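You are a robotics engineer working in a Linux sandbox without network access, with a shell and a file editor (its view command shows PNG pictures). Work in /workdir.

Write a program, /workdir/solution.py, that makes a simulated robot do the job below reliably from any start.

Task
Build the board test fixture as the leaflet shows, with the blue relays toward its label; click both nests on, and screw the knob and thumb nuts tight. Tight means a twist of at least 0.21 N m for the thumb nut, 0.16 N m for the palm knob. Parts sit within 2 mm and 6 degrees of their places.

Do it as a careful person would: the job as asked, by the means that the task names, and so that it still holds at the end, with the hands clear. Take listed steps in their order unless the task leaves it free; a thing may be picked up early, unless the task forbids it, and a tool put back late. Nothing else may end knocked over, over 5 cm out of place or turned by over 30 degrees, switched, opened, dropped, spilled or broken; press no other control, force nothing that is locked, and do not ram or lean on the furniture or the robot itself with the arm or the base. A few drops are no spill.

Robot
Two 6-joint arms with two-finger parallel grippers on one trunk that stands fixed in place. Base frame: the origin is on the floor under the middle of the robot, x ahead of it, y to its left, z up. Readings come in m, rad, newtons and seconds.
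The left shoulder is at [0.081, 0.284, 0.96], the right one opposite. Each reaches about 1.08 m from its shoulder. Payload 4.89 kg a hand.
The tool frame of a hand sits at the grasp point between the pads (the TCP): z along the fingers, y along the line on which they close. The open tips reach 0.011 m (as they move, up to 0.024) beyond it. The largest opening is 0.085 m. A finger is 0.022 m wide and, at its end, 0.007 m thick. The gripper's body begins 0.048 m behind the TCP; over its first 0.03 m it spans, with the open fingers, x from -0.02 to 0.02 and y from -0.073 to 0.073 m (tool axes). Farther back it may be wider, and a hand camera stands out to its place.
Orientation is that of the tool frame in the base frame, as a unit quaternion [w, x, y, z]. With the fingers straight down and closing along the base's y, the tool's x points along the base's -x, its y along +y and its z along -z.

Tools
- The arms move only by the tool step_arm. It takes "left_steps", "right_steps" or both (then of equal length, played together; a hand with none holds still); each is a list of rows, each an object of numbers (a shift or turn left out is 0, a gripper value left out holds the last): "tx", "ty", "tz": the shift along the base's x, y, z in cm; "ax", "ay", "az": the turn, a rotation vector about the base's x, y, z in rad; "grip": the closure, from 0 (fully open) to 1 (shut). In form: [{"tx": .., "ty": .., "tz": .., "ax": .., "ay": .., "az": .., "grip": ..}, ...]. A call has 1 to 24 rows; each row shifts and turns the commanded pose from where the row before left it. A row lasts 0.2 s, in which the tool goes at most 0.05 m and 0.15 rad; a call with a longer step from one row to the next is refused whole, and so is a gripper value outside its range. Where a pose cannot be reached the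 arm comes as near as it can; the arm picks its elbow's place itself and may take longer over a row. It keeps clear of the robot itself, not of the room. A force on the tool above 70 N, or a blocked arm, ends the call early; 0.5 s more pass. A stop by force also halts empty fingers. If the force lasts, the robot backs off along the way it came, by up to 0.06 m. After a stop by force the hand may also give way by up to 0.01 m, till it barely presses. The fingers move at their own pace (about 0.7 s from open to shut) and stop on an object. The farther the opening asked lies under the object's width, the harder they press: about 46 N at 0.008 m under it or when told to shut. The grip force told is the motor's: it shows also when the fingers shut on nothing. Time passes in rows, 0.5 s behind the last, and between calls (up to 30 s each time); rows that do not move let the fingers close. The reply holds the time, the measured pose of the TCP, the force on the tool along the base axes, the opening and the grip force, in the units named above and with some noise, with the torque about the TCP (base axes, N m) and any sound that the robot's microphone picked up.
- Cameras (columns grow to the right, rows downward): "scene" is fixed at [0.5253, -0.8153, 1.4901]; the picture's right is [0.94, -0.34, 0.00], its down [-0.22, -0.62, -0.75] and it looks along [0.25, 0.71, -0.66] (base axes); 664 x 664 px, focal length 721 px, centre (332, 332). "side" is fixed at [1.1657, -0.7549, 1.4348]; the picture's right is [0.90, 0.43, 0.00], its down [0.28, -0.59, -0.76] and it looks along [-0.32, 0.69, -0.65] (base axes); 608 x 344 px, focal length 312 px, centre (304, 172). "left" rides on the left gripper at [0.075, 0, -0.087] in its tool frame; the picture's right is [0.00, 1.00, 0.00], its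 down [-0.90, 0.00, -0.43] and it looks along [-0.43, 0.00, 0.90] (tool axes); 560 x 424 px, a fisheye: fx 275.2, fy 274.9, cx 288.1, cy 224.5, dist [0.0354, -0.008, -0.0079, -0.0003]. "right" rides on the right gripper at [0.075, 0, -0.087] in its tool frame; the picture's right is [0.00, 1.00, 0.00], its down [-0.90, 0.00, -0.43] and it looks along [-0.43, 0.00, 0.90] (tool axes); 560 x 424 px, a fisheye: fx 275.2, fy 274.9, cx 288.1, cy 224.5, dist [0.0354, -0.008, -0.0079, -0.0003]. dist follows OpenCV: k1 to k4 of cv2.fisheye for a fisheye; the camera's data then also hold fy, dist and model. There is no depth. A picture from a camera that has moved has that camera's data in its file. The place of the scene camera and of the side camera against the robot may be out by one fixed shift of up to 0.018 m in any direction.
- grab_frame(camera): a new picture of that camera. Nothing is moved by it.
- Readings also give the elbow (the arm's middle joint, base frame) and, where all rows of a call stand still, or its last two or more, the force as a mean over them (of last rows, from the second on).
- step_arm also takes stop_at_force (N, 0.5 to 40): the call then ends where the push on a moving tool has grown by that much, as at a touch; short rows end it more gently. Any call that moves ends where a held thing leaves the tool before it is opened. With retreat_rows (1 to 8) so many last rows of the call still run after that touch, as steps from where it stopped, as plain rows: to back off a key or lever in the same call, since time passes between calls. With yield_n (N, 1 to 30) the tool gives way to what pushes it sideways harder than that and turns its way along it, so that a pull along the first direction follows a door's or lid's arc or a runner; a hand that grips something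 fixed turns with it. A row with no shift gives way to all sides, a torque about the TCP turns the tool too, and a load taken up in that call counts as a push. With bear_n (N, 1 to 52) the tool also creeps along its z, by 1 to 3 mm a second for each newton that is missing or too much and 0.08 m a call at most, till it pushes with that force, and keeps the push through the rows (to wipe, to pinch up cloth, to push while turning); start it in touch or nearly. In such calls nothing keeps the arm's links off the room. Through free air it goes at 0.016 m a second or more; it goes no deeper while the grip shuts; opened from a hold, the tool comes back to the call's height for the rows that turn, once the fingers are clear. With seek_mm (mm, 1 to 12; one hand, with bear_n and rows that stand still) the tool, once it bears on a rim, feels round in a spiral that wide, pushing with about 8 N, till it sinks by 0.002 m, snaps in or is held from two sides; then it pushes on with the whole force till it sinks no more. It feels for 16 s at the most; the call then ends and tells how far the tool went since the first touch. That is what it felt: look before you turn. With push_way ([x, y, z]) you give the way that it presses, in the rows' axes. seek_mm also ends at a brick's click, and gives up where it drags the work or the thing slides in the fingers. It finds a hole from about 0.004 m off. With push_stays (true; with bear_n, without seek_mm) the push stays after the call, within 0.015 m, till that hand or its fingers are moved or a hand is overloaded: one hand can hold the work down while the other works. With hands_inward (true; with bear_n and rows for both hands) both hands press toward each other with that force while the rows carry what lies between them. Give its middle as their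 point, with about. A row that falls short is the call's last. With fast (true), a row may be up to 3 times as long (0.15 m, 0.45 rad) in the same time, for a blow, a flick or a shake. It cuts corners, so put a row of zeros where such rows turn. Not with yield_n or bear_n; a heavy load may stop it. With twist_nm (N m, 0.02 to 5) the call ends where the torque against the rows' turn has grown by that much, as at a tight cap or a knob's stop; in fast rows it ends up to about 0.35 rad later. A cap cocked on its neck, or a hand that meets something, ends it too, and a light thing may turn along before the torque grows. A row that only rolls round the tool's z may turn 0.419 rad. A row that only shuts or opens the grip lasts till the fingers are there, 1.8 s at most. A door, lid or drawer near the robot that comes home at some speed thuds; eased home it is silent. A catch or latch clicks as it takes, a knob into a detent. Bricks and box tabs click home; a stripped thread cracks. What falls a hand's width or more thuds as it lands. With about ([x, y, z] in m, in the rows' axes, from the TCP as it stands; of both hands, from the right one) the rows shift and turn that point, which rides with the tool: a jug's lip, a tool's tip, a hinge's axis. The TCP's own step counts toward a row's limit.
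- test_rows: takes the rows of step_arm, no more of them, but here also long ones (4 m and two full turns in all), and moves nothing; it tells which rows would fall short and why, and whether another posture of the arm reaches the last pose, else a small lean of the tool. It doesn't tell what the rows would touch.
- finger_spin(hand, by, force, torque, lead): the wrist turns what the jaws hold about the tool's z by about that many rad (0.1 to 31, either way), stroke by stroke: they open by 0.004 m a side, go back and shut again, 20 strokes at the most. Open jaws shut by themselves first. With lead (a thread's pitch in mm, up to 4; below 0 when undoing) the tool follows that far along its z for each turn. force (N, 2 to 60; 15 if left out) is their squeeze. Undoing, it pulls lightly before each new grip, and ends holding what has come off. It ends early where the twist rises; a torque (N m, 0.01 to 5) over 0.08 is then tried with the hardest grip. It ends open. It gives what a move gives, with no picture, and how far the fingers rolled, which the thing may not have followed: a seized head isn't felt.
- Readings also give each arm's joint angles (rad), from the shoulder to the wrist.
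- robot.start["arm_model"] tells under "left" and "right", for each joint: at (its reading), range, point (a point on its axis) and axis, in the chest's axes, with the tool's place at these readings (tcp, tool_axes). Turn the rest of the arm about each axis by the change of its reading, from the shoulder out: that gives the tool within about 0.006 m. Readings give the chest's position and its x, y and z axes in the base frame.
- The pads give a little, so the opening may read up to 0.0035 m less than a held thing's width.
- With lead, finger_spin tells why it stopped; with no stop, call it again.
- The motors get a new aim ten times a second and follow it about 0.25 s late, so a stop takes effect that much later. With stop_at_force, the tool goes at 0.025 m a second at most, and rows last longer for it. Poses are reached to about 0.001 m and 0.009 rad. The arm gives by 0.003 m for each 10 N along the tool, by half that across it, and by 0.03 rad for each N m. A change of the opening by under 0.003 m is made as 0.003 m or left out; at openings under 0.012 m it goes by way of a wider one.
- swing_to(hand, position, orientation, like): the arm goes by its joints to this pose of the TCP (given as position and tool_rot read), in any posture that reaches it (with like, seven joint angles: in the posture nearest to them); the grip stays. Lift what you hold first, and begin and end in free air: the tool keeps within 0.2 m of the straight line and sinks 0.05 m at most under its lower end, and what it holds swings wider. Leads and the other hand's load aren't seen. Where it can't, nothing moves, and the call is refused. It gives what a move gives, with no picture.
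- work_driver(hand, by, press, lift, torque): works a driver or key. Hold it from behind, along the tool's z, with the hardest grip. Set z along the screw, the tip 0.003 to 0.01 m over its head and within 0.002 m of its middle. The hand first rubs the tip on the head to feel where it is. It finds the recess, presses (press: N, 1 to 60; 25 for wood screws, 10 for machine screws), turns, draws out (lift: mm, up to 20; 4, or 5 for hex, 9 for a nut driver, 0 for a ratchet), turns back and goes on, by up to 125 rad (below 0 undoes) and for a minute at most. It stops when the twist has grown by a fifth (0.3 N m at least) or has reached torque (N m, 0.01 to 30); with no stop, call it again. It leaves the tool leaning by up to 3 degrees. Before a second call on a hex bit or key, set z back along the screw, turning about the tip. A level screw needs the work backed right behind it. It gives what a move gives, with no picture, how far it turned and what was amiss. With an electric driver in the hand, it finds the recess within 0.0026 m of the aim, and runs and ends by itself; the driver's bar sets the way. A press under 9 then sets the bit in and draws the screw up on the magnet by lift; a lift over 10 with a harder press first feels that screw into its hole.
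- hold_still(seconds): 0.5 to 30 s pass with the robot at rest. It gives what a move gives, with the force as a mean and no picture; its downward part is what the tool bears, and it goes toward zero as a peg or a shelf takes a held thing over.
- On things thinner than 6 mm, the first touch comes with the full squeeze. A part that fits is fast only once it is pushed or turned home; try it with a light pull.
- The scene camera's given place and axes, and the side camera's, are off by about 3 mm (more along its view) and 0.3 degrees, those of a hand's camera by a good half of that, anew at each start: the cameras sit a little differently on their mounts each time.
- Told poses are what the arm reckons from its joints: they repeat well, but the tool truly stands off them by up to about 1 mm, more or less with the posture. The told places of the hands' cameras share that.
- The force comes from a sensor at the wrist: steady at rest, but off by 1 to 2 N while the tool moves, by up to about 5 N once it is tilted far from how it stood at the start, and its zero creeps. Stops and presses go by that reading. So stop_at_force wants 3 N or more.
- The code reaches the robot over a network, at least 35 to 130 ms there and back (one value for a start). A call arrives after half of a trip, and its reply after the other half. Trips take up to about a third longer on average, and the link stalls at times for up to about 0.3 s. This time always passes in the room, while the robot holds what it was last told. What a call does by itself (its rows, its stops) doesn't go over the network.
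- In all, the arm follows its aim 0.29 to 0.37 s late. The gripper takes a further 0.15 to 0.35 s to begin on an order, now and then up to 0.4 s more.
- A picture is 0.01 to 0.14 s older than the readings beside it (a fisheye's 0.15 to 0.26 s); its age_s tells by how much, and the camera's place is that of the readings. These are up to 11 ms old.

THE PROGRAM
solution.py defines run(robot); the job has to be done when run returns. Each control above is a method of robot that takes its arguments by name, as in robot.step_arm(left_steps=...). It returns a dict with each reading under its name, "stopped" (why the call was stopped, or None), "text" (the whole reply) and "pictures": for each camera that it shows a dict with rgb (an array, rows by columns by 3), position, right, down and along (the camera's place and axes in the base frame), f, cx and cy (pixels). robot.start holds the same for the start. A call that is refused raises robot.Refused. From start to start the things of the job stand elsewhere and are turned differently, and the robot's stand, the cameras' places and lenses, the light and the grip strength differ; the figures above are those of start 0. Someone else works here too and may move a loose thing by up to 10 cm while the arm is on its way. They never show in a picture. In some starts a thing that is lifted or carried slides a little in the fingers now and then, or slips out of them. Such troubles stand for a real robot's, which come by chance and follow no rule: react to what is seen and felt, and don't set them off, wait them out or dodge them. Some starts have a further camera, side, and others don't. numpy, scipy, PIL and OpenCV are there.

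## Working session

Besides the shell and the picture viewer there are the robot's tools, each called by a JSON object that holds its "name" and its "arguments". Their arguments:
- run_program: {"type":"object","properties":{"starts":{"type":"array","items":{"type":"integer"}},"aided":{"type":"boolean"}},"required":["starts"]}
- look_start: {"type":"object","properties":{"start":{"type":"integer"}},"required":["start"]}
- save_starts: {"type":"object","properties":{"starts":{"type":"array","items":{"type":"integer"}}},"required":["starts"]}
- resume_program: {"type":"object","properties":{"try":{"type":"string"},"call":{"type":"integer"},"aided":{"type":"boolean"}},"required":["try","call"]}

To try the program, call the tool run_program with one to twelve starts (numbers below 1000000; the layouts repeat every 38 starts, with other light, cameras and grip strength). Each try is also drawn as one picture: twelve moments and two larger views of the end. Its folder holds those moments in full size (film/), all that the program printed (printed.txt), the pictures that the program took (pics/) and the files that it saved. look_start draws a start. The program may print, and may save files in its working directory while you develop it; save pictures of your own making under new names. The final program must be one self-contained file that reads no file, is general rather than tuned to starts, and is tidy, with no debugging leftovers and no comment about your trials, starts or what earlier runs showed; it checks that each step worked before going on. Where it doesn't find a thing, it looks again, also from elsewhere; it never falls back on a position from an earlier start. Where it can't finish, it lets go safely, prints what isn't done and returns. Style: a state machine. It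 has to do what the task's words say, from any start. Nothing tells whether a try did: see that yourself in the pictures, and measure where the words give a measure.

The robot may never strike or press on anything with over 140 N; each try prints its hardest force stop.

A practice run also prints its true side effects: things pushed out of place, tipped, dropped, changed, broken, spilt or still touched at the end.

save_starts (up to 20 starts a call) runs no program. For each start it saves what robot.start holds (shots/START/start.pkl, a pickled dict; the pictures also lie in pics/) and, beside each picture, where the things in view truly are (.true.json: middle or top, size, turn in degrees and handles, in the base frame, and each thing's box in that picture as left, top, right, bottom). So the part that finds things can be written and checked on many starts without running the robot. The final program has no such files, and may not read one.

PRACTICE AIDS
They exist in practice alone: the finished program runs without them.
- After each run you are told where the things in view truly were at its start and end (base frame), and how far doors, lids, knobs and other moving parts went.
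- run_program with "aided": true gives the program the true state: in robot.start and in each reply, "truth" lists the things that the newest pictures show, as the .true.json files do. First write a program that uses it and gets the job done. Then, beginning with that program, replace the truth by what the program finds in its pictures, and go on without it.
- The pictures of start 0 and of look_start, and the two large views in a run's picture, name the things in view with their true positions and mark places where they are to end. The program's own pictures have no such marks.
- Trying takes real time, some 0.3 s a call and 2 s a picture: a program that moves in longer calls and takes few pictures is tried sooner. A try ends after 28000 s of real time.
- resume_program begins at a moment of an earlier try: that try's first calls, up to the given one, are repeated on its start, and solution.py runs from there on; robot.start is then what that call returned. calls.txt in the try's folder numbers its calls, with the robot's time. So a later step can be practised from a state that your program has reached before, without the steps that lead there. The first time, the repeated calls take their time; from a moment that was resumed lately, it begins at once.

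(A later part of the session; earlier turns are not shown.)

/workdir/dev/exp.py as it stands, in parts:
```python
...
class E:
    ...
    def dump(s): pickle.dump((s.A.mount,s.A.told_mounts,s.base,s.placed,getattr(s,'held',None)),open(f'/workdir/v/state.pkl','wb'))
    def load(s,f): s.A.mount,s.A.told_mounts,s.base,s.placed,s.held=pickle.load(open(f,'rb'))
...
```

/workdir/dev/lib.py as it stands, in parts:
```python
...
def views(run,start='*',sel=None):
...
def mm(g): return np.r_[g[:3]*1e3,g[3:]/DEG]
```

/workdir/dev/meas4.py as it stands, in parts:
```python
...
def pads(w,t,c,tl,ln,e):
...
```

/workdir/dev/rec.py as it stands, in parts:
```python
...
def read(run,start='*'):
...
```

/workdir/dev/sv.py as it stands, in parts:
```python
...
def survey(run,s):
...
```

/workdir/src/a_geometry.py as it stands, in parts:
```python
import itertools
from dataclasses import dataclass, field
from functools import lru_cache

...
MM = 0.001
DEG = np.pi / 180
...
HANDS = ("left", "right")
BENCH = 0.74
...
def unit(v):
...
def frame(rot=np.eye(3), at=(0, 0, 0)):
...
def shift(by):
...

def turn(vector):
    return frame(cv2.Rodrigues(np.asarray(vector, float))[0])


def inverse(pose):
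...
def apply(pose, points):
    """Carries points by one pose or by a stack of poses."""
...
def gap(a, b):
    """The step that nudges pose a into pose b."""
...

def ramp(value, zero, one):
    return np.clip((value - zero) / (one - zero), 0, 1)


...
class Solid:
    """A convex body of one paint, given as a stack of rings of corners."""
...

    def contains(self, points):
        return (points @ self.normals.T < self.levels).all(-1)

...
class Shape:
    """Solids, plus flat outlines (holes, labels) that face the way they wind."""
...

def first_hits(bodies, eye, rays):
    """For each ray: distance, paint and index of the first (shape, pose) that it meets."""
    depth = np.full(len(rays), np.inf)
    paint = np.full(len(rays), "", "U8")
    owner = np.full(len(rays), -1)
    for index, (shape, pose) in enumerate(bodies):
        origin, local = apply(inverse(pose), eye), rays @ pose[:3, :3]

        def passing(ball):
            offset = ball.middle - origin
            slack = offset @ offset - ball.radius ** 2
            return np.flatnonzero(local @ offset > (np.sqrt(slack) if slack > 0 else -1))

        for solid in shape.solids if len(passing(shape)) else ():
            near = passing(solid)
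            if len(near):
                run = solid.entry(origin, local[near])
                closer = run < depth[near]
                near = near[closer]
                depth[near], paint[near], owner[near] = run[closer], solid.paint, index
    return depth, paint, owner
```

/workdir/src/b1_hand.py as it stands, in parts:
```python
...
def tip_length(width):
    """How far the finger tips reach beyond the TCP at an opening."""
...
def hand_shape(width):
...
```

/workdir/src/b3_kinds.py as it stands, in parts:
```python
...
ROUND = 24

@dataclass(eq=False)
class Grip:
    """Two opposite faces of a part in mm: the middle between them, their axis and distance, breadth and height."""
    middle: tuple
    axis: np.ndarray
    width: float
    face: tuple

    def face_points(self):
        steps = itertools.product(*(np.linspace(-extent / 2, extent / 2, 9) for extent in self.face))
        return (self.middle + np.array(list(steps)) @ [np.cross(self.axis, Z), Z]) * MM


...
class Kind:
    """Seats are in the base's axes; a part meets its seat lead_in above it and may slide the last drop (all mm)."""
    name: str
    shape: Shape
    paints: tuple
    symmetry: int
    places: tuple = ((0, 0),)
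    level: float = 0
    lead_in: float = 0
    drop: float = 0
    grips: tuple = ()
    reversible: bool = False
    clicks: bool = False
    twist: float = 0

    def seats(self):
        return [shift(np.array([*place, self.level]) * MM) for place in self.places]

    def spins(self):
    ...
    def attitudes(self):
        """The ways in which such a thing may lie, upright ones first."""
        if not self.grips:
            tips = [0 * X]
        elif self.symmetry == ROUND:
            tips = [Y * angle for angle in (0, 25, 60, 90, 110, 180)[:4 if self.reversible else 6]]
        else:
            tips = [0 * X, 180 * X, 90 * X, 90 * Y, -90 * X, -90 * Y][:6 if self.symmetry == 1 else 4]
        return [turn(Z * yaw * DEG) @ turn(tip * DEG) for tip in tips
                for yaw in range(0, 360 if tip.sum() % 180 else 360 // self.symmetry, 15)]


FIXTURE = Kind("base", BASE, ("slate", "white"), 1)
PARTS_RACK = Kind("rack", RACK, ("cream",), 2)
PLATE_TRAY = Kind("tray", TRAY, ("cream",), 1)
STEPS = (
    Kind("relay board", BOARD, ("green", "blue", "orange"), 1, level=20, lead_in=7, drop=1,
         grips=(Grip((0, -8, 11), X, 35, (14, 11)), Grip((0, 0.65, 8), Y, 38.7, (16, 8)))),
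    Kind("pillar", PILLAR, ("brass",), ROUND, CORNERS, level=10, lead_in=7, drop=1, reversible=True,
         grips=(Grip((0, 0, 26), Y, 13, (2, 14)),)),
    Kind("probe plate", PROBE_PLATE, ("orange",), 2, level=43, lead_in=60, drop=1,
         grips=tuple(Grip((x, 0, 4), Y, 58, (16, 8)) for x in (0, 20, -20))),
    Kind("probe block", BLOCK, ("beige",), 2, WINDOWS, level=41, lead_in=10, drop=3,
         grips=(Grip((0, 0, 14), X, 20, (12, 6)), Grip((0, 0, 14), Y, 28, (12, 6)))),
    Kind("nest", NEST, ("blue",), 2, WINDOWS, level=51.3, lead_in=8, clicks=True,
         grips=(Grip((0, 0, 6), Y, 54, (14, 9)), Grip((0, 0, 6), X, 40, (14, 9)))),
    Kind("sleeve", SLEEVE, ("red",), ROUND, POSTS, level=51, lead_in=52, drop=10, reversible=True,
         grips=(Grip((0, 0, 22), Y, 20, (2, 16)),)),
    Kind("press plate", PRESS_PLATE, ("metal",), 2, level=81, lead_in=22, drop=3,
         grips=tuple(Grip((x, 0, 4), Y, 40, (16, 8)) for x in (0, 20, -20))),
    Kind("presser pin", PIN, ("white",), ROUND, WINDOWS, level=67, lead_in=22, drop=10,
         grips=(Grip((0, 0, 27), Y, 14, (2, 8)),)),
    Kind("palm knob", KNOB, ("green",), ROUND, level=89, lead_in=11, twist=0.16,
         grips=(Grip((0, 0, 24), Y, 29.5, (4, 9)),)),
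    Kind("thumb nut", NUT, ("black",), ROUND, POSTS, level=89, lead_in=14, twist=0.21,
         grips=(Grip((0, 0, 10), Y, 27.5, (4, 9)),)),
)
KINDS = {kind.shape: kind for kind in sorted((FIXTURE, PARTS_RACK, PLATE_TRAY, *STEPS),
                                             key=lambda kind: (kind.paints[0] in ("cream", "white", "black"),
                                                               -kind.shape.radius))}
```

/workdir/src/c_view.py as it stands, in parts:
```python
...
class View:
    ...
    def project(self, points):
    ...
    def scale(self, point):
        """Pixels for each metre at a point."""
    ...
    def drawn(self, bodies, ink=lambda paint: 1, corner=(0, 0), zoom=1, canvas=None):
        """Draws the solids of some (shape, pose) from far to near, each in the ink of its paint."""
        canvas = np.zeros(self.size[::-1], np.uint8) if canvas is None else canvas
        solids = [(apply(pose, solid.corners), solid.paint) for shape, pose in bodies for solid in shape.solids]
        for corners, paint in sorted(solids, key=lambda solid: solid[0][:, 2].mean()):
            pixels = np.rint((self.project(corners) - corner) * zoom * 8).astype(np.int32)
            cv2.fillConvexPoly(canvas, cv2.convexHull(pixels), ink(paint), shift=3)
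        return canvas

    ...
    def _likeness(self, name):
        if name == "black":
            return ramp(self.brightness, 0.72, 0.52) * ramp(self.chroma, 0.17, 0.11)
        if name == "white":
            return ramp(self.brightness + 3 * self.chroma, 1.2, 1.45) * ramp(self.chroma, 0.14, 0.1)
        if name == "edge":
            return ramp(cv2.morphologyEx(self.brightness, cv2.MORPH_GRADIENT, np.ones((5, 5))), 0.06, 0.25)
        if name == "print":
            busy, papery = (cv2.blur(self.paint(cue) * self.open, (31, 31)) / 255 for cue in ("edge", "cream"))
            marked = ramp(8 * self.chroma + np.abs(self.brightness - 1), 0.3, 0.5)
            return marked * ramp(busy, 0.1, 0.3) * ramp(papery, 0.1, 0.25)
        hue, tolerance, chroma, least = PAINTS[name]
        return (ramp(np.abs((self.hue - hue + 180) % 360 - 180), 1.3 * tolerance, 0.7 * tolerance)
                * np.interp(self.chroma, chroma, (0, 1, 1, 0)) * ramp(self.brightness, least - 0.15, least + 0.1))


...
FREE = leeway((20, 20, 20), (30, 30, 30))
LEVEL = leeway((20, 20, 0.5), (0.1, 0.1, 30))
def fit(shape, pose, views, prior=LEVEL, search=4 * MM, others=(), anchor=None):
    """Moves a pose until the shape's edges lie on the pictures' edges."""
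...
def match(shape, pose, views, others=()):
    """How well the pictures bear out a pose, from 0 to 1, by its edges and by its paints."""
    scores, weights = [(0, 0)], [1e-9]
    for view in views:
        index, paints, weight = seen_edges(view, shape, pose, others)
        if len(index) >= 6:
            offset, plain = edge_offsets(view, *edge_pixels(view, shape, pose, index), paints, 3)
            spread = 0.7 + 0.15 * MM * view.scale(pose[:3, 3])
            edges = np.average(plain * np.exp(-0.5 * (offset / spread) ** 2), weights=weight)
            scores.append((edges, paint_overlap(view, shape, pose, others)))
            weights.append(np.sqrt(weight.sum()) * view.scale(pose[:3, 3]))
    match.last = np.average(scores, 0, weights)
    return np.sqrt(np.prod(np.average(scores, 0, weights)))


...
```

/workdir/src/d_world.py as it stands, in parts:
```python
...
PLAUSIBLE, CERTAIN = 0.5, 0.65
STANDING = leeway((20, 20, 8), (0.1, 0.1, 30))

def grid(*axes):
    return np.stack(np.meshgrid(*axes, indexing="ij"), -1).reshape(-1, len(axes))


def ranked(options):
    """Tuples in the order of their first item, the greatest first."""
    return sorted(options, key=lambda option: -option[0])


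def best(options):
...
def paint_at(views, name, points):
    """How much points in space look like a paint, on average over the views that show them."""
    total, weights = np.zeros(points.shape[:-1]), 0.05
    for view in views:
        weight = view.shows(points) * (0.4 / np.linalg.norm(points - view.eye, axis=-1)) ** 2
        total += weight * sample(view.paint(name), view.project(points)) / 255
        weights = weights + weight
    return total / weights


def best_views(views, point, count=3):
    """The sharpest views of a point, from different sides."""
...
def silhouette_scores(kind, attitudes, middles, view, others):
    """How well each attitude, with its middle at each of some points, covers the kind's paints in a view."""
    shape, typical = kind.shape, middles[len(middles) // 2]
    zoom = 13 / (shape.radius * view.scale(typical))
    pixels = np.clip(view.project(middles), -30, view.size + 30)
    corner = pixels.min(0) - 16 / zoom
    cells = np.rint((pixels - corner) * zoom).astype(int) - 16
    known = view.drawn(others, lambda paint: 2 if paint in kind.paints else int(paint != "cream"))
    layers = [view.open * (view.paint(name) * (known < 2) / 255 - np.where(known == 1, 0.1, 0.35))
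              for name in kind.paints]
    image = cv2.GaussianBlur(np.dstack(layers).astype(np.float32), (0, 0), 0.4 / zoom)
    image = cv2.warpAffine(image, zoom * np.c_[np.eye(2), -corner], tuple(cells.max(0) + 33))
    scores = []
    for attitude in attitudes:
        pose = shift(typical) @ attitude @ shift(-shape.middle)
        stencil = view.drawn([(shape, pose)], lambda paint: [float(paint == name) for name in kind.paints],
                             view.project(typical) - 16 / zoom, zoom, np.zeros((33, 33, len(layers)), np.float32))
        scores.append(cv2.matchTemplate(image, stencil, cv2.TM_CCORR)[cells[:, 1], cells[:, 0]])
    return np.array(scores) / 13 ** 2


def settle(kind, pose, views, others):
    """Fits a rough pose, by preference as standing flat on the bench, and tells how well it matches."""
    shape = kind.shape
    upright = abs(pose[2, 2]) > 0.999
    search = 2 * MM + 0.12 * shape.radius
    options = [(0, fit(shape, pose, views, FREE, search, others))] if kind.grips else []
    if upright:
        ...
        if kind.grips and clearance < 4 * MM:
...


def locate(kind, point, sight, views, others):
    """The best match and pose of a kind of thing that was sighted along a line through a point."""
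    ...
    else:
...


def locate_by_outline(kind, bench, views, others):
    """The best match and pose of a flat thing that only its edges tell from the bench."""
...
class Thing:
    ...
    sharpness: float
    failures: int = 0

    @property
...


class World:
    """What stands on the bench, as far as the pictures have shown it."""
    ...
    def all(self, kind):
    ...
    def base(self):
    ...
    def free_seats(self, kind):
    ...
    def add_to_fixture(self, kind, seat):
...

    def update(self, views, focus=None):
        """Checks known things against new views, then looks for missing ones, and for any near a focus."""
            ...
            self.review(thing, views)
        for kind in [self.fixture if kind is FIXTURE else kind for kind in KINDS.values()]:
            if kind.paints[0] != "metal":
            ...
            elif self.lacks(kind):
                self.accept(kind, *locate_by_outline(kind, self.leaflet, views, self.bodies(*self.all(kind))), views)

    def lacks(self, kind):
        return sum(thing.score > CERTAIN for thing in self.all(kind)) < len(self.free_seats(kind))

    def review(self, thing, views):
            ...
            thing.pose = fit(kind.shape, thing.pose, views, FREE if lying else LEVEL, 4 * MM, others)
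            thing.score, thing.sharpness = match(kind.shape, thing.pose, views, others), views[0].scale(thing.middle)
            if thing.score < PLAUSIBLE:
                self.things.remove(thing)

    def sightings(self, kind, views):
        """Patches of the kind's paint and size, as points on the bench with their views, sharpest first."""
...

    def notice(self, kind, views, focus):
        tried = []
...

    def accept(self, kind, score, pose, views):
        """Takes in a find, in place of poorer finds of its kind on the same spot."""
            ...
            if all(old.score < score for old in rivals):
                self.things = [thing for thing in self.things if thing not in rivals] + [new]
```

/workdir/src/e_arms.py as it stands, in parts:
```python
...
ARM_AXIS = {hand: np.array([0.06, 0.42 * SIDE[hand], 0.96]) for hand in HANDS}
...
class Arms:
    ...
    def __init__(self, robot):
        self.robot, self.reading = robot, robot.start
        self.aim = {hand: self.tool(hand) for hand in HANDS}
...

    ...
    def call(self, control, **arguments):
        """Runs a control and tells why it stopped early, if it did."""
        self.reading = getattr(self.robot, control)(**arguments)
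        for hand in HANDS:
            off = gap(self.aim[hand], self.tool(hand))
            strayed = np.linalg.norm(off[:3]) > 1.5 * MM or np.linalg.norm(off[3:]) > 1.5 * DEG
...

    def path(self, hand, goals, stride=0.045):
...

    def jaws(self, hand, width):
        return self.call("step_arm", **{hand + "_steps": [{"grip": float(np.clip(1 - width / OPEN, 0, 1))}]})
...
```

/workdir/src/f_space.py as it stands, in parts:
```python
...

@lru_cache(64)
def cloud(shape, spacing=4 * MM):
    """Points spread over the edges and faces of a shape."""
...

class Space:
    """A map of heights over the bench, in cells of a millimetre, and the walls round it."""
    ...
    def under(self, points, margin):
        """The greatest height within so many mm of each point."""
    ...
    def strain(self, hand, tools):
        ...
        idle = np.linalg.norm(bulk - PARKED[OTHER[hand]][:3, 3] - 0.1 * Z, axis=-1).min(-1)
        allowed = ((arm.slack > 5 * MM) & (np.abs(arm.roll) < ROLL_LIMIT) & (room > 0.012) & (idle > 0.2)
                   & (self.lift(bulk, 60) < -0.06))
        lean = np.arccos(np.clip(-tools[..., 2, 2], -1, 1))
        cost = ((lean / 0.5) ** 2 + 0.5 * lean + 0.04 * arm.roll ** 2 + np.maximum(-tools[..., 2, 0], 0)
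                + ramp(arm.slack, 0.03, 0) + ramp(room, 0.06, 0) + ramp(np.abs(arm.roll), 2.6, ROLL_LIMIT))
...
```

View /workdir/v/a.png

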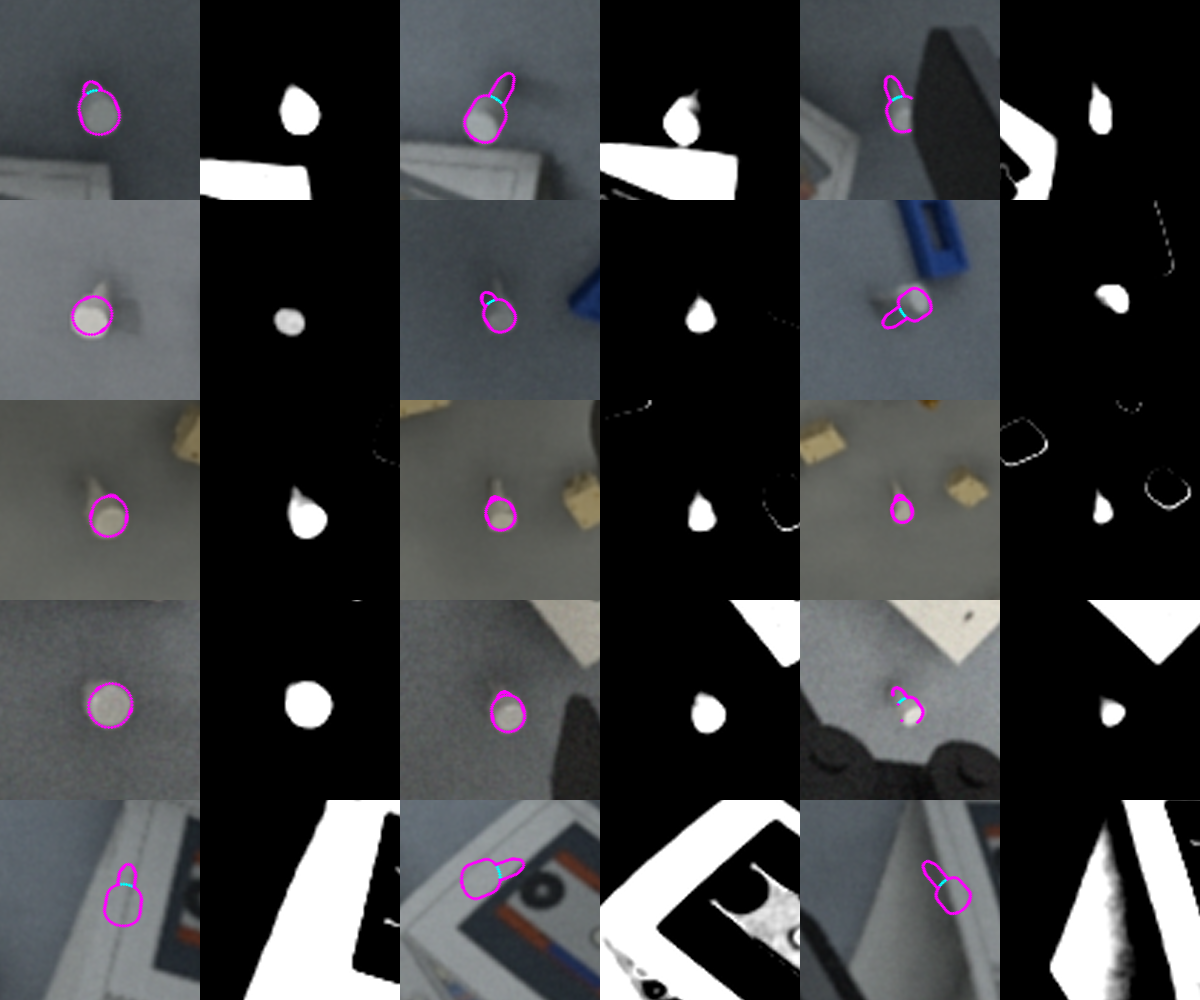

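```bash
cd /workdir && python3 - <<'E'
s=open('src/f_space.py').read()
a=s.index('@lru_cache(64)\ndef cloud');b=s.index('class Space')
cl=s[a:b];open('src/f_space.py','w').write(s[:a]+s[b:])
s=open('src/d_world.py').read()
a=s.index('def grid(');b=s.index('def ranked');gr=s[a:b];s=s[:a]+s[b:]
g=open('src/a_geometry.py').read()
g=g.replace('def first_hits',cl+'''def distance_to(bodies, points):
    """Roughly how far points lie outside the bench and some (shape, pose); negative inside."""
    distance = points[:, 2] - BENCH
    for shape, pose in bodies:
        local = apply(inverse(pose), points)
        for solid in shape.solids if np.linalg.norm(local - shape.middle, axis=1).min() < shape.radius + 0.01 else ():
            distance = np.minimum(distance, (local @ solid.normals.T - solid.levels).max(1))
    return distance


def first_hits''').replace('def ramp(',gr+'def ramp(')
open('src/a_geometry.py','w').write(g)
a=s.index('def settle(');b=s.index('def locate(')
s=s[:a]+'''def at_rest(shape, pose, others):
    """Whether a body could lie like this: borne up round its middle and not sunk into anything."""
    points = apply(pose, np.vstack([cloud(shape).mean(0), cloud(shape)]))
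    distance = distance_to(others, points)
    borne = np.float32((points - points[0])[distance < 2.5 * MM, :2] / MM)
    return (len(borne) > 0 and np.mean(distance < -2 * MM) < 0.4 and points[:, 2].min() > BENCH - 4 * MM
            and cv2.pointPolygonTest(cv2.convexHull(borne), (0, 0), True) > -2.5)


def credibility(shape, pose, views, others):
    """The match, lessened for a pose that is not at rest, and for a colourless part against other things."""
    score = match(shape, pose, views, others) * (1 if at_rest(shape, pose, others) else 0.75)
    if shape.solids[0].paint in ("white", "black"):
        middle = apply(pose, shape.middle)
        score *= 1 - 0.25 * np.mean([first_hits(others, view.eye, unit(middle - view.eye)[None])[2] >= 0 for view in views])
    return score + 0.05 * (pose[2, 2] > 0.9999)


def settle(kind, pose, views, others):
    """Fits a rough pose, by preference as standing flat, and tells how credible it is."""
    shape, search = kind.shape, 2 * MM + 0.12 * kind.shape.radius
    poses = [fit(shape, pose, views, FREE, search, others)] if kind.grips else []
    if abs(pose[2, 2]) > 0.999:
        poses.append(fit(shape, pose, views, STANDING if kind.grips else LEVEL, search, others))
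        clearance = apply(poses[-1], shape.corners)[:, 2].min() - BENCH
        if kind.grips and clearance < 4 * MM:
            poses[-1] = fit(shape, shift(-clearance * Z) @ poses[-1], views, LEVEL, search / 2, others)
    return best((credibility(shape, pose, views, others), pose) for pose in poses)


'''+s[b:]
s=s.replace('''            thing.score, thing.sharpness = match(kind.shape, thing.pose, views, others), views[0].scale(thing.middle)
''','''            thing.score = credibility(kind.shape, thing.pose, views, others)
            thing.sharpness = views[0].scale(thing.middle)
''')
s=s.replace("(1 if at_rest(shape, pose, others) else 0.75)","(1 if shape.radius > 0.1 or at_rest(shape, pose, others) else 0.75)")
open('src/d_world.py','w').write(s)
s=open('src/c_view.py').read()
s=s.replace("3 * self.chroma, 1.2, 1.45)","3 * self.chroma, 1.14, 1.36)")
s=s.replace("scores, weights = [(0, 0)], [1e-9]","scores, weights, seen = [(0, 0)], [1e-9], 0")
s=s.replace("            weights.append(np.sqrt(weight.sum()) * view.scale(pose[:3, 3]))\n","            weights.append(np.sqrt(weight.sum()) * view.scale(pose[:3, 3]))\n            seen += len(index) / len(views)\n")
s=s.replace("    return np.sqrt(np.prod(np.average(scores, 0, weights)))","    return np.sqrt(np.prod(np.average(scores, 0, weights)) * ramp(seen, 0, 14))")
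open('src/c_view.py','w').write(s)
s=open('src/b3_kinds.py').read()
open('src/b3_kinds.py','w').write(s.replace('        if not self.grips:\n','        if self.shape.radius > 0.06:\n'))
E
(python3 dev/sv.py 5:1 5:2 5:10 5:14 5:15 5:17 > /tmp/o2 2>&1 &  python3 dev/sv.py 16:45 16:58 16:73 16:61 16:63 16:59; wait; cat /tmp/o2)
```

```text
16:45 38s median 0.82 relay board d[-0.9  0.5  0.7] tilt 17/17 dyaw 0 s0.60; MISS thumb nut [0.633, -0.118, 0.749]; COUNT presser pin [([0.795, -0.273, 0.758], 0.51)]; COUNT thumb nut [([0.979, -0.319, 0.748], 0.94)]
16:58 39s median 0.80 relay board d[ 0.3 -0.6 -0.6] tilt 16/16 dyaw 0 s0.61; MISS thumb nut [0.407, -0.473, 0.749]; COUNT thumb nut [([0.282, -0.651, 0.748], 0.88)]
16:73 27s median 0.79 
16:61 26s median 0.84 COUNT presser pin [([0.603, -0.569, 0.759], 0.54)]
16:63 26s median 0.83 
16:59 28s median 0.80 presser pin d[ 1.8 -0.9 -0.5] tilt 0/0 dyaw 0 s0.61; MISS presser pin [0.972, -0.367, 0.756]; COUNT presser pin []
5:1 33s median 0.81 
5:2 38s median 0.80 relay board d[ 0.2 -0.  -0.8] tilt 7/7 dyaw -0 s0.61
5:10 24s median 0.79 relay board d[ 0.2 -0.9 -1.5] tilt 23/22 dyaw -1 s0.55
5:14 35s median 0.83 
5:15 40s median 0.83 probe plate d[ 1.9 -3.8 -1.2] tilt 1/0 dyaw -0 s0.70; presser pin d[ 0.7 -0.6  0.1] tilt 0/0 dyaw 0 s0.62; COUNT tray [([0.857, -0.256, 0.75], 0.83), ([0.932, 0.244, 0.75], 0.52)]; COUNT rack []
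5:17 30s median 0.80 pillar d[ 0.5 -0.2 -0.3] tilt 24/23 dyaw 0 s0.53
```

```bash
cd /workdir && python3 - <<'E'
s=open('src/a_geometry.py').read()
s=s.replace('''    def contains(self''','''    @cached_property
    def patches(self):
        """Groups of points whose hulls make up the solid, each small enough to stay convex in a fisheye."""
        if self.radius < 0.1:
            return self.corners[None]
        slices = np.linspace(self.rings[:, [0, 3]], self.rings[:, [1, 2]], 9).reshape(9, -1, 3)
        return np.concatenate([slices[:-1], slices[1:]], 1)

    def contains(self''').replace('import lru_cache','import cached_property, lru_cache')
open('src/a_geometry.py','w').write(s)
s=open('src/c_view.py').read()
a=s.index('        solids = [(apply(pose, solid.corners), solid.paint)');b=s.index('        return canvas')
s=s[:a]+'''        solids = [(apply(pose, solid.patches), solid.paint) for shape, pose in bodies for solid in shape.solids]
        for patches, paint in sorted(solids, key=lambda solid: solid[0][0, -1, 2] + solid[0][0, 0, 2]):
            for pixels in np.rint((self.project(patches) - corner) * zoom * 8).astype(np.int32):
                cv2.fillConvexPoly(canvas, cv2.convexHull(pixels), ink(paint), shift=3)
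'''+s[b:]
open('src/c_view.py','w').write(s)
s=open('src/b3_kinds.py').read()
s=s[:s.index('KINDS =')]+'''KINDS = {kind.shape: kind for kind in (FIXTURE, PARTS_RACK, PLATE_TRAY, *STEPS)}
PLAINEST_FIRST = (PROBE_PLATE, PRESS_PLATE, RACK, TRAY, BOARD, NEST, KNOB, SLEEVE, BLOCK, PILLAR, NUT, PIN)
'''
open('src/b3_kinds.py','w').write(s)
s=open('src/d_world.py').read()
s=s.replace("for kind in [self.fixture if kind is FIXTURE else kind for kind in KINDS.values()]:","for kind in (self.fixture, *map(KINDS.get, PLAINEST_FIRST)):")
s=s.replace('''self.bodies(*self.all(kind))), views)
''','''self.bodies(*self.all(kind))), views)
        for thing in [thing for thing in self.things if thing.score < CERTAIN]:
            self.review(thing, views)
''')
s=s.replace('''not in rivals] + [new]
''','''not in rivals] + [new]
        if not self.lacks(kind):
            self.things = [thing for thing in self.things if thing.kind is not kind or thing.score > CERTAIN]
''')
s=s.replace('''        for view in views:
            claimed = view.drawn(self.bodies(), lambda paint: int(paint in (kind.paints[0], "print", "card")))
''','''        alike = (kind.paints[0], "print", "card")
        bodies = [body for body in self.bodies() if any(solid.paint in alike for solid in body[0].solids)]
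        for view in views:
            claimed = view.drawn(bodies, lambda paint: int(paint in alike))
''')
open('src/d_world.py','w').write(s)
E
python3 -m cProfile -s cumtime dev/sv.py 16:59 | head -42 | cut -c1-170
```

```text
16:59 29s median 0.80 presser pin d[ 2.  -0.7 -0.8] tilt 0/0 dyaw 0 s0.61; MISS presser pin [0.972, -0.367, 0.756]; COUNT presser pin []
         8462430 function calls (8438048 primitive calls) in 30.975 seconds

   Ordered by: cumulative time

   ncalls  tottime  percall  cumtime  percall filename:lineno(function)
    390/1    0.006    0.000   30.977   30.977 {built-in method builtins.exec}
        1    0.000    0.000   30.977   30.977 sv.py:1(<module>)
        1    0.000    0.000   29.232   29.232 sv.py:16(survey)
        1    0.000    0.000   25.132   25.132 d_world.py:197(update)
       12    0.007    0.001   20.424    1.702 d_world.py:238(notice)
       58    0.111    0.002   19.024    0.328 d_world.py:88(locate)
32967/23567    0.043    0.000   10.693    0.000 {built-in method builtins.sorted}
   175/59    0.001    0.000   10.618    0.180 d_world.py:14(best)
   176/60    0.000    0.000   10.618    0.177 d_world.py:9(ranked)
      116    0.004    0.000   10.610    0.091 d_world.py:76(settle)
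      168    0.000    0.000    9.970    0.059 d_world.py:108(<genexpr>)
      171    0.577    0.003    8.664    0.051 d_world.py:37(silhouette_scores)
      188    0.460    0.002    8.165    0.043 c_view.py:202(fit)
    15234    6.776    0.000    6.776    0.000 {matchTemplate}
     2359    0.306    0.000    5.085    0.002 c_view.py:140(seen_edges)
        1    0.027    0.027    4.642    4.642 d_world.py:111(locate_by_outline)
     3031    0.548    0.000    4.493    0.001 a_geometry.py:210(first_hits)
     2814    0.015    0.000    4.307    0.002 c_view.py:93(hits)
    84492    2.802    0.000    3.490    0.000 c_view.py:56(project)
       11    0.142    0.013    3.369    0.306 d_world.py:18(paint_at)
   132336    3.282    0.000    3.282    0.000 {method 'reduce' of 'numpy.ufunc' objects}
      157    0.005    0.000    2.903    0.018 d_world.py:67(credibility)
      272    0.001    0.000    2.885    0.011 d_world.py:85(<genexpr>)
        1    0.001    0.001    2.747    2.747 lib.py:45(views)
     3715    1.184    0.000    2.597    0.001 c_view.py:168(edge_offsets)
       33    0.237    0.007    2.541    0.077 c_view.py:26(__init__)
        9    0.000    0.000    2.537    0.282 d_world.py:118(<genexpr>)
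       56    0.008    0.000    2.480    0.044 __init__.py:1(<module>)
      157    0.022    0.000    2.478    0.016 c_view.py:238(match)
    15471    0.432    0.000    2.087    0.000 c_view.py:84(drawn)
     3502    0.154    0.000    2.032    0.001 c_view.py:75(shows)
    16275    0.013    0.000    1.511    0.000 {method 'max' of 'numpy.ndarray' objects}
    16275    0.008    0.000    1.498    0.000 _methods.py:41(_amax)
       19    0.279    0.015    1.469    0.077 c_view.py:120(commonest_cast)
    66690    0.394    0.000    1.428    0.000 _linalg.py:2623(norm)
   110494    0.847    0.000    1.421    0.000 a_geometry.py:218(passing)
```

```bash
cd /workdir && python3 - <<'E'
s=open('src/d_world.py').read()
a=s.index('    known = view.drawn(others');b=s.index('    image = cv2.GaussianBlur(np.dstack(layers)')
s=s[:a]+'''    known = view.drawn(others, lambda paint: 1 + (paint in kind.paints))
    trust = view.open * np.where(known == 1, 0.3, 1)
    layers = [trust * (view.paint(name) * (known < 2) / 255 - 0.35) for name in kind.paints]
'''+s[b:]
open('src/d_world.py','w').write(s)
E
(python3 dev/sv.py 5:1 5:2 5:10 5:14 5:15 5:17 > /tmp/o2 2>&1 &  python3 dev/sv.py 16:45 16:58 16:73 16:61 16:63 16:59; wait; cat /tmp/o2)
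```

```text
16:45 33s median 0.82 relay board d[-0.9  0.5  0.8] tilt 17/17 dyaw 0 s0.60; MISS thumb nut [0.633, -0.118, 0.749]; COUNT thumb nut [([0.979, -0.319, 0.748], 0.94)]
16:58 35s median 0.80 relay board d[ 0.3 -0.6 -0.6] tilt 16/16 dyaw 0 s0.61; MISS thumb nut [0.407, -0.473, 0.749]; COUNT thumb nut [([0.282, -0.651, 0.748], 0.88)]
16:73 26s median 0.80 
16:61 25s median 0.84 
16:63 22s median 0.83 
16:59 24s median 0.81 presser pin d[ 2.  -0.7 -0.8] tilt 0/0 dyaw 0 s0.61
5:1 33s median 0.81 
5:2 38s median 0.81 
5:10 25s median 0.79 
5:14 33s median 0.83 
5:15 32s median 0.83 probe plate d[ 1.9 -3.8 -1.2] tilt 1/0 dyaw -0 s0.70
5:17 25s median 0.80 
```

```bash
cd /workdir && python3 - <<'E'
s=open('src/b3_kinds.py').read()
a=s.index('@dataclass(eq=False)\nclass Grip');b=s.index('@dataclass(eq=False)\nclass Kind')
s=s[:a]+'''class Grip:
    """Two opposite faces of a part, and how far below their middle the finger tips go; given in mm."""

    def __init__(self, middle, axis, width, breadth, height, depth):
        self.middle, self.axis, self.width, self.depth = np.multiply(middle, MM), axis, width * MM, depth * MM
        steps = np.linspace(-0.5, 0.5, 9) * MM
        self.face = self.middle + grid(steps * breadth, steps * height) @ [np.cross(axis, Z), Z]


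'''+s[b:]
s=s.replace('''    """Seats are in the base's axes; a part meets its seat lead_in above it and may slide the last drop (all mm)."""
''','''    """A kind of thing and its seats in the base's axes, in mm.

    Counted up from its seat, a part meets it at lead_in, stands at rest until it is pushed or
    turned home, and may be let go at drop to slide the remaining way.
    """
''').replace("    drop: float = 0\n","    rest: float = 0\n    drop: float = 0\n")
a=s.index('STEPS = (');b=s.index('KINDS =')
s=s[:a]+'''STEPS = (
    Kind("relay board", BOARD, ("green", "blue", "orange"), 1, level=20, lead_in=7,
         grips=(Grip((0, -8, 11), X, 35, 14, 11, 6.5), Grip((0, 0.65, 8), Y, 38.7, 16, 7, 4))),
    Kind("pillar", PILLAR, ("brass",), ROUND, CORNERS, level=10, lead_in=7, reversible=True,
         grips=(Grip((0, 0, 26), Y, 13, 2, 14, 7.5),)),
    Kind("probe plate", PROBE_PLATE, ("orange",), 2, level=43, lead_in=60,
         grips=tuple(Grip((x, 0, 4), Y, 58, 16, 8, 8) for x in (0, 20, -20))),
    Kind("probe block", BLOCK, ("beige",), 2, WINDOWS, level=41, lead_in=10, drop=3,
         grips=(Grip((0, 0, 14.5), X, 20, 12, 5, 3.5), Grip((0, 0, 14.5), Y, 28, 12, 5, 3.5))),
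    Kind("nest", NEST, ("blue",), 2, WINDOWS, level=51.3, lead_in=8, rest=1.8, clicks=True,
         grips=(Grip((0, 0, 6.5), Y, 54, 14, 8, 4.5), Grip((0, 0, 6.5), X, 40, 14, 8, 4.5))),
    Kind("sleeve", SLEEVE, ("red",), ROUND, POSTS, level=51, lead_in=52, drop=10, reversible=True,
         grips=(Grip((0, 0, 22), Y, 20, 2, 14, 8),)),
    Kind("press plate", PRESS_PLATE, ("metal",), 2, level=81, lead_in=22,
         grips=tuple(Grip((x, 0, 4), Y, 40, 16, 8, 8) for x in (0, 20, -20))),
    Kind("presser pin", PIN, ("white",), ROUND, WINDOWS, level=67, lead_in=22, drop=10,
         grips=(Grip((0, 0, 27.5), Y, 14, 2, 7, 4.5),)),
    Kind("palm knob", KNOB, ("green",), ROUND, level=89, lead_in=11, rest=6.5, twist=0.16,
         grips=(Grip((0, 0, 24), Y, 29.5, 4, 9, 7),)),
    Kind("thumb nut", NUT, ("black",), ROUND, POSTS, level=89, lead_in=14, rest=7.3, twist=0.21,
         grips=(Grip((0, 0, 10), Y, 27.5, 4, 9, 7),)),
)
'''+s[b:]
open('src/b3_kinds.py','w').write(s)

s=open('src/d_world.py').read()
a=s.index('    def update(');b=s.index('    def lacks(')
s=s[:a]+'''    def seat_under(self, part):
        """The free seat that a part stands on or just over, turned as the part is; else None."""
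        kind, pose = part.kind, inverse(self.base.pose) @ part.pose
        pose = pose @ turn(X * np.pi) if kind.reversible and pose[2, 2] < 0 else pose
        for seat, spin in itertools.product(self.free_seats(kind), kind.spins()):
            off = np.abs(gap(seat @ spin, pose))
            if (off < (2 * MM, 2 * MM, (2 + 1.5 * kind.rest) * MM, 6 * DEG, 6 * DEG, 8 * DEG)).all():
                return seat @ spin
        return None

    def update(self, views, wanted, focus=None):
        """Checks known things against new views, then looks for wanted kinds, and for any part near a focus."""
        before = list(self.things)
        for thing in before:
            self.review(thing, views)
        wanted = [self.fixture, *wanted, *(thing.kind for thing in before if thing not in self.things)]
        for kind in (self.fixture, *map(KINDS.get, PLAINEST_FIRST)):
            if kind.paints[0] == "metal":
                if kind in wanted and self.lacks(kind):
                    others = self.bodies(*self.all(kind))
                    self.accept(kind, *locate_by_outline(kind, self.leaflet, views, others), views)
            elif kind in wanted and self.lacks(kind):
                self.notice(kind, views, lambda point: self.lacks(kind))
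            elif focus is not None and kind.grips and self.free_seats(kind):
                self.notice(kind, views, lambda point: np.linalg.norm((point - focus)[:2]) < 0.06)
        for thing in [thing for thing in self.things if thing not in before and thing.score < CERTAIN]:
            self.review(thing, views)

'''+s[b:]
a=s.index('    def notice(');b=s.index('    def accept(')
s=s[:a]+'''    def notice(self, kind, views, worth_a_try):
        tried = []
        for point, view in self.sightings(kind, views):
            sight, clearest = unit(point - view.eye), best_views(views, point)
            fresh = all(np.linalg.norm(np.cross(other - point, sight)) > 0.5 * kind.shape.radius
                        for other in tried + [thing.middle for thing in self.all(kind)])
            if fresh and len(clearest) > 1 and worth_a_try(point):
                tried.append(point)
                self.accept(kind, *locate(kind, point, sight, clearest, self.bodies()), clearest)

'''+s[b:]
s=s.replace("    failures: int = 0\n","")
open('src/d_world.py','w').write(s)

s=open('src/f_space.py').read()
s=s.replace("        lean = np.arccos(np.clip(-tools[..., 2, 2], -1, 1))\n","").replace("        allowed = (","        lean = np.arccos(np.clip(-tools[..., 2, 2], -1, 1))\n        allowed = (").replace("& (self.lift(bulk, 60) < -0.06))","& (lean < 56 * DEG) & (self.lift(bulk, 60) < -0.06))")
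open('src/f_space.py','w').write(s)

s=open('src/e_arms.py').read()
s=s.replace('''        for hand in HANDS:
            off = gap(self.aim''','''        self.clicks += "snap" in str(self.reading.get("heard"))
        for hand in HANDS:
            off = gap(self.aim''').replace("self.robot, self.reading = robot, robot.start","self.robot, self.reading, self.clicks = robot, robot.start, 0")
s=s.replace('''    def jaws(''','''    def bear(self, hand, force, **options):
        """Pushes straight down on the spot."""
        rows = {hand + "_steps": [{"tz": 0.0}] * 4}
        return self.call("step_arm", **rows, bear_n=force, push_way=[0, 0, -1], **options)

    def jaws(''')
open('src/e_arms.py','w').write(s)
s=open('src/a_geometry.py').read()
s=s.replace('''def turn(''','''def raised(pose, height):
    return shift(Z * height) @ pose


def turn(''')
open('src/a_geometry.py','w').write(s)
E
cat > src/g_plan.py <<'E'


# ---------------------------------------------------------------- planning a grasp

# From roomy to tight: the gap between each open pad and the part, the margin round the hand in mm, and the cost.
ROOM = ((6 * MM, 4, 0), (4 * MM, 2, 0.4), (2.5 * MM, 1, 1.2), (1.5 * MM, 0, 3))
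TILTS = np.array([0, 5, -5, 10, -10, 16, -16, 22, -22, 30, -30, 38, -38, 45, -45, 52, -52]) * DEG


@dataclass(eq=False)
class Goal:
    """Where a part is to go: onto a seat (in the base's axes), or onto the bench to be gripped anew."""
    pose: np.ndarray
    seat: np.ndarray = None
    cost: float = 0


@dataclass(eq=False)
class Plan:
    """How to move a part; hold is its pose in the tool's axes and pick the tool's pose when it shuts."""
    hand: str
    grip: Grip
    hold: np.ndarray
    pick: np.ndarray
    cost: float
    opening: float = OPEN
    goal: Goal = None
    release: float = OPEN


def holding(grip, pose, tilt, sign=1):
    """The tool's pose on a grip of a part, coming from above and tilted about the line of closing."""
    closing = sign * pose[:3, :3] @ grip.axis
    down = unit(closing * closing[2] - Z)
    square = frame(np.column_stack([np.cross(closing, down), closing, down]), apply(pose, grip.middle))
    return square @ turn(Y * tilt) @ shift(Z * (9 * MM - tip_length(grip.width)))


@lru_cache(32)
def jaw_sweep(width, opening):
    """The points of the hand, shut on a width and open, with a little added under all but the pads."""
    points = np.vstack([cloud(hand_shape(width)), cloud(hand_shape(opening))])
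    return points + 3 * MM * Z * (points[:, 2:] < -0.015)


def lift_needed(space, grip, tool, hold, opening, margin):
    """How far a tool must rise to clear what is round it and not to grip too deep."""
    tips = np.array([(8, 0, 0), (-8, 0, 0), (11, 0, -3.4), (-11, 0, -3.4)]) * MM + Z * tip_length(grip.width)
    too_deep = apply(tool @ hold, grip.middle)[2] - grip.depth - apply(tool, tips)[:, 2].min()
    return max(0, too_deep, space.lift(apply(tool, jaw_sweep(grip.width, opening)), margin) + 1.5 * MM)


def gripped_higher(plan, tool, lift):
    """The plan with the pads slid up on the part, as they stand at a tool pose."""
    up = tool[2, :3] * (1, 0, 1)
    step = up * lift / (up @ up)
    return replace(plan, hold=shift(-step) @ plan.hold, pick=plan.pick @ shift(step))


def total_cost(plan):
    """A plan's cost, with that of the share of its grip's faces that the pads miss."""
    x, _, z = (apply(plan.hold, plan.grip.face) - Z * tip_length(plan.grip.width)).T / MM
    cover = np.mean((z < 0) & (np.abs(x) < 11) & (np.abs(x) + 0.88 * z < 8))
    return plan.cost + 3 * (1 - cover) if cover > 0.35 else np.inf


def possible_picks(part, hand):
    kind, pose = part.kind, part.pose
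    if kind.symmetry == ROUND:
        pose = pose @ turn(Z * np.arctan2(pose[2, 1], pose[2, 0]))
    ends = [end for end in (pose, pose @ turn(Y * np.pi)) if end[2, 2] > -0.3] if kind.reversible else [pose]
    signs = (1, -1) if kind.symmetry == 1 else (1,)
    cants = (0,) if kind.symmetry == ROUND else (0, 4 * DEG, -4 * DEG)
    for end, spin, grip, sign in itertools.product(ends, kind.spins(), kind.grips, signs):
        if abs((end @ spin)[2, :3] @ grip.axis) < 0.45:
            for tilt, cant in itertools.product(TILTS, cants):
                tool, tips = holding(grip, end @ spin, tilt, sign), Z * (tip_length(grip.width) - grip.depth)
                yield Plan(hand, grip, inverse(tool) @ end @ spin, tool @ shift(tips) @ turn(X * cant) @ shift(-tips),
                           3 * bool(cant) + 40 * abs(grip.middle[0]) + 0.5 * (grip is not kind.grips[0]))


def cleared_pick(space, plan):
    """The best opening and depth with which to take a part."""
    options = []
    for spare, margin, cost in ROOM:
        opening = plan.grip.width + 2 * spare
        lift = lift_needed(space, plan.grip, plan.pick, plan.hold, opening, margin)
        options.append(replace(gripped_higher(plan, plan.pick, lift), opening=opening, cost=plan.cost + cost))
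    return min(options, key=total_cost)


def place_lifts(space, plan, goal):
    tool = goal.pose @ inverse(plan.hold)
    return [lift_needed(space, plan.grip, tool, plan.hold, plan.grip.width + 2 * spare, margin)
            for spare, margin, _ in ROOM]


def cleared_place(kind, plan, goal, lifts, in_hand):
    """The best way to fit the hand in at a goal: by letting go early or, before the pick, by gripping higher."""
    options, drop = [], (kind.drop * (goal.seat is not None) + 1.5 * in_hand) * MM
    for (spare, _, cost), lift in zip(ROOM, lifts):
        placed = replace(plan, goal=goal, release=plan.grip.width + 2 * spare)
        for early in {min(lift, drop), 0}:
            if not in_hand or lift == early:
                higher = gripped_higher(placed, goal.pose @ inverse(plan.hold), lift - early)
                options.append(replace(higher, cost=plan.cost + cost + 400 * early))
    return min(options, key=total_cost, default=replace(plan, cost=np.inf))


def cheapest(space, kind, plans, goals, in_hand=False):
    """The best pairing of one hand's picks with goals, or None; clearances are worked out only as needed."""
    def strain(tools, height):
        return np.maximum(space.strain(plans[0].hand, tools), space.strain(plans[0].hand, raised(tools, height)))

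    if plans and not in_hand:
        strains = strain(np.array([plan.pick for plan in plans]), 0.035)
        plans = [replace(plan, cost=plan.cost + cost) for plan, cost in zip(plans, strains) if cost < np.inf]
    if not plans or not goals:
        return None
    places = np.array([goal.pose for goal in goals]) @ inverse(np.array([plan.hold for plan in plans]))[:, None]
    placing = 1.5 * strain(places, (kind.lead_in + 6) * MM) + [goal.cost for goal in goals]
    bounds = placing + [[plan.cost] for plan in plans]
    chosen, least, picks, lifts = None, 99, {}, {}
    for i, k in zip(*np.unravel_index(np.argsort(bounds, None), bounds.shape)):
        if bounds[i, k] > least - 0.1:
            break
        if i not in picks:
            plan = plans[i] if in_hand else cleared_pick(space, plans[i])
            picks[i] = plan, total_cost(plan), (plan.hold.round(4) + 0).tobytes()
        plan, cost, hold = picks[i]
        if cost + placing[i, k] < least - 0.1:
            if (hold, k) not in lifts:
                lifts[hold, k] = place_lifts(space, plan, goals[k])
            plan = cleared_place(kind, replace(plan, cost=plan.cost + placing[i, k]), goals[k], lifts[hold, k], in_hand)
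            if total_cost(plan) < least and (
                    in_hand or lift_needed(space, plan.grip, plan.pick, plan.hold, plan.opening, 0) < 0.7 * MM):
                chosen, least = plan, total_cost(plan)
    return chosen


def seat_goals(world, kind):
    return [Goal(world.base.pose @ seat @ spin, seat @ spin) for seat in world.free_seats(kind) for spin in kind.spins()]


def bench_goals(world, space, kind, near, on_side):
    """Free places within both hands' reach on which to stand a part, or failing that to lay it on its side."""
    spots = apply(world.leaflet, grid(np.arange(-0.5, 0.5, 0.01), np.arange(-0.39, -0.1, 0.01), [0]))
    crowding = sum(space.under(spots, round(kind.shape.radius / MM) + margin) > BENCH + MM for margin in (10, 35, 60))
    remoteness = np.max([np.linalg.norm(spots - ARM_AXIS[hand], axis=1) for hand in HANDS], 0)
    spot = spots[np.argmin(crowding ** 2 + 15 * np.maximum(remoteness, 0.78) + np.linalg.norm(spots - near, axis=1))]
    goals = []
    for tip in [0 * X, X, -X, Y, -Y] if on_side else [0 * X]:
        rest = turn(tip * np.pi / 2) @ shift(-kind.shape.middle)
        rest = raised(rest, -apply(rest, kind.shape.corners)[:, 2].min())
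        goals += [Goal(shift(spot) @ turn(Z * yaw * DEG) @ rest, cost=20 * tip.any()) for yaw in range(0, 360, 30)]
    return goals


def plan_move(world, part, shunned, to_seat=True):
    """The best plan to take a part to a seat or to a free place; picks like the shunned ones come last."""
    space = Space(world, part)
    overturned = part.pose[2, 2] < -0.3 and not part.kind.reversible
    goals = seat_goals(world, part.kind) if to_seat else bench_goals(world, space, part.kind, part.middle, overturned)
    options = []
    for hand in HANDS:
        plans = list(possible_picks(part, hand))
        for plan, pick in itertools.product(plans, shunned):
            plan.cost += 2 * (np.abs((plan.pick - pick) * (1, 1, 1, 15)).max() < 0.3)
        options.append(cheapest(space, part.kind, plans, goals))
    return min(filter(None, options), key=total_cost, default=None)


def plan_stroke(space, kind, seated):
    """A hand and the longest run of its tool poses that turn a seated knob or nut clockwise, leaning if it must."""
    grip, options = kind.grips[0], []
    for hand, tilt in itertools.product(HANDS, TILTS[:11]):
        tool = holding(grip, seated, tilt)
        tool = raised(tool, lift_needed(space, grip, raised(tool, 1), inverse(tool) @ seated, grip.width, 0))
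        tools = seated @ np.array([turn(-Z * angle) for angle in np.arange(0, 13, 0.14)]) @ inverse(seated) @ tool
        free = (np.isfinite(space.strain(hand, tools) + space.strain(hand, raised(tools, 0.03)))
                & (space.lift(apply(tools, jaw_sweep(grip.width, grip.width + 8 * MM)), 3) < -MM))
        run = max(np.split(np.arange(len(free)), np.flatnonzero(~free)), key=len)[1:]
        if len(run) > 4:
            options.append((len(run) / (1 + 6 * abs(tilt)) - space.strain(hand, tools[run]).mean(), hand, tools[run]))
    return best(options)[1:] if options else None
E
cat > dev/pl.py <<'E'
from sv import *
import os
def world(run,s):
    f=f'/workdir/v/w{run}_{s}.pkl'
    if not os.path.exists(f):
        V,W=survey(run,s);pickle.dump((W.leaflet,[(b.solids[0].rings/MM) for b,p in W.scenery[1:]],[(t.kind.name,t.pose,t.score) for t in W.things]),open(f,'wb'))
    L,C,T=pickle.load(open(f,'rb'));W=World();W.leaflet=L;W.scenery=[(LEAFLET,L)]+[(Shape([Solid(r,'card')]),L) for r in C]
    K={k.name:k for k in KINDS.values()};W.things=[Thing(K[n],p,sc,900) for n,p,sc in T];return W
def lean(t): return np.arccos(np.clip(-t[2,2],-1,1))/DEG
def short(p): return f"{p.hand[0]} c{total_cost(p):.1f} {lean(p.pick):.0f}/{lean(p.goal.pose@inverse(p.hold)):.0f} g{(p.opening-p.grip.width)*500:.0f}/{(p.release-p.grip.width)*500:.0f}" if p else 'NONE'
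if __name__=='__main__':
  for a in sys.argv[1:]:
    W=world(*map(int,a.split(':')));out=[];t0=time.time()
    for k in STEPS:
        for part in W.all(k):
            if not W.free_seats(k): break
            p=plan_move(W,part,[]);o=short(p)
            if p is None:
                p=plan_move(W,part,[],False);o+=' RELAY '+short(p)
                if p: part.pose=p.goal.pose;p=plan_move(W,part,[]);o+=' > '+short(p)
            W.things.remove(part);seat=p.goal.seat if p else W.free_seats(k)[0]
            if k.twist: r=plan_stroke(Space(W),k,W.base.pose@seat);o+=f' stroke {r and (r[0][0],len(r[1]),round(lean(r[1][0])))}'
            W.add_to_fixture(k,seat)
            if not p or total_cost(p)>2.5 or 'NONE' in o or (k.twist and (not r or len(r[1])<35)): out.append(k.name.split()[-1]+' '+o)
    print(a,f'{time.time()-t0:.0f}s',' | '.join(out),flush=True)
E
(python3 dev/pl.py 5:1 5:2 5:10 5:14 5:15 5:17 > /tmp/o2 2>&1 &  python3 dev/pl.py 16:45 16:58 16:73 16:61 16:63 16:59; wait; cat /tmp/o2)
```

```text
Traceback (most recent call last):
  File "/workdir/dev/pl.py", line 13, in <module>
    W=world(*map(int,a.split(':')));out=[];t0=time.time()
  File "/workdir/dev/pl.py", line 6, in world
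    V,W=survey(run,s);pickle.dump((W.leaflet,[(b.solids[0].rings/MM) for b,p in W.scenery[1:]],[(t.kind.name,t.pose,t.score) for t in W.things]),open(f,'wb'))
        ~~~~~~^^^^^^^
  File "/workdir/dev/sv.py", line 19, in survey
    W.update(V);return V,W
    ~~~~~~~~^^^
TypeError: World.update() missing 1 required positional argument: 'wanted'Traceback (most recent call last):
  File "/workdir/dev/pl.py", line 13, in <module>
    W=world(*map(int,a.split(':')));out=[];t0=time.time()
  File "/workdir/dev/pl.py", line 6, in world
    V,W=survey(run,s);pickle.dump((W.leaflet,[(b.solids[0].rings/MM) for b,p in W.scenery[1:]],[(t.kind.name,t.pose,t.score) for t in W.things]),open(f,'wb'))
        ~~~~~~^^^^^^^
  File "/workdir/dev/sv.py", line 19, in survey
    W.update(V);return V,W
    ~~~~~~~~^^^
TypeError: World.update() missing 1 required positional argument: 'wanted'
```

```bash
cd /workdir && sed -i 's/W.update(V);/W.update(V,KINDS.values());/' dev/sv.py && sed -i 's/import dataclass, field/import dataclass, replace/' src/a_geometry.py && (python3 dev/pl.py 5:1 5:2 5:10 5:14 5:15 5:17 > /tmp/o2 2>&1 &  python3 dev/pl.py 16:45 16:58 16:73 16:61 16:63 16:59; wait; cat /tmp/o2)
```

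```text
16:45 19s pillar l c3.3 22/22 g6/4
16:58 17s block r c3.0 16/16 g6/6
16:73 13s pillar l c9.6 52/36 g6/6 | nest l c5.4 30/30 g6/6 | pin l c2.9 16/16 g6/6 | nut r c3.6 22/22 g6/6 stroke ('l', 15, 10)
16:61 21s block r c2.8 10/10 g4/6 | block l c5.1 22/22 g6/6 | pin r c4.6 30/30 g6/6
16:63 17s plate r c4.1 6/5 g6/6 | block l c2.6 10/10 g6/6 | block NONE RELAY NONE | pin r c5.0 30/30 g6/6 | knob r c3.0 22/22 g6/6 stroke ('r', 41, 0) | nut r c1.0 10/10 g6/6 stroke ('l', 21, 5)
16:59 17s nest l c5.8 6/5 g6/6 | sleeve r c2.9 22/22 g6/6 | pin r c3.2 22/22 g6/6
5:1 19s pillar r c8.5 52/37 g6/6
5:2 15s pillar l c6.6 30/33 g6/6
5:10 13s 
5:14 14s pillar r c6.6 52/24 g6/6
5:15 14s pillar l c2.5 16/16 g6/6 | pillar r c7.0 38/38 g6/6 | sleeve l c3.1 22/22 g6/6
5:17 14s 
```

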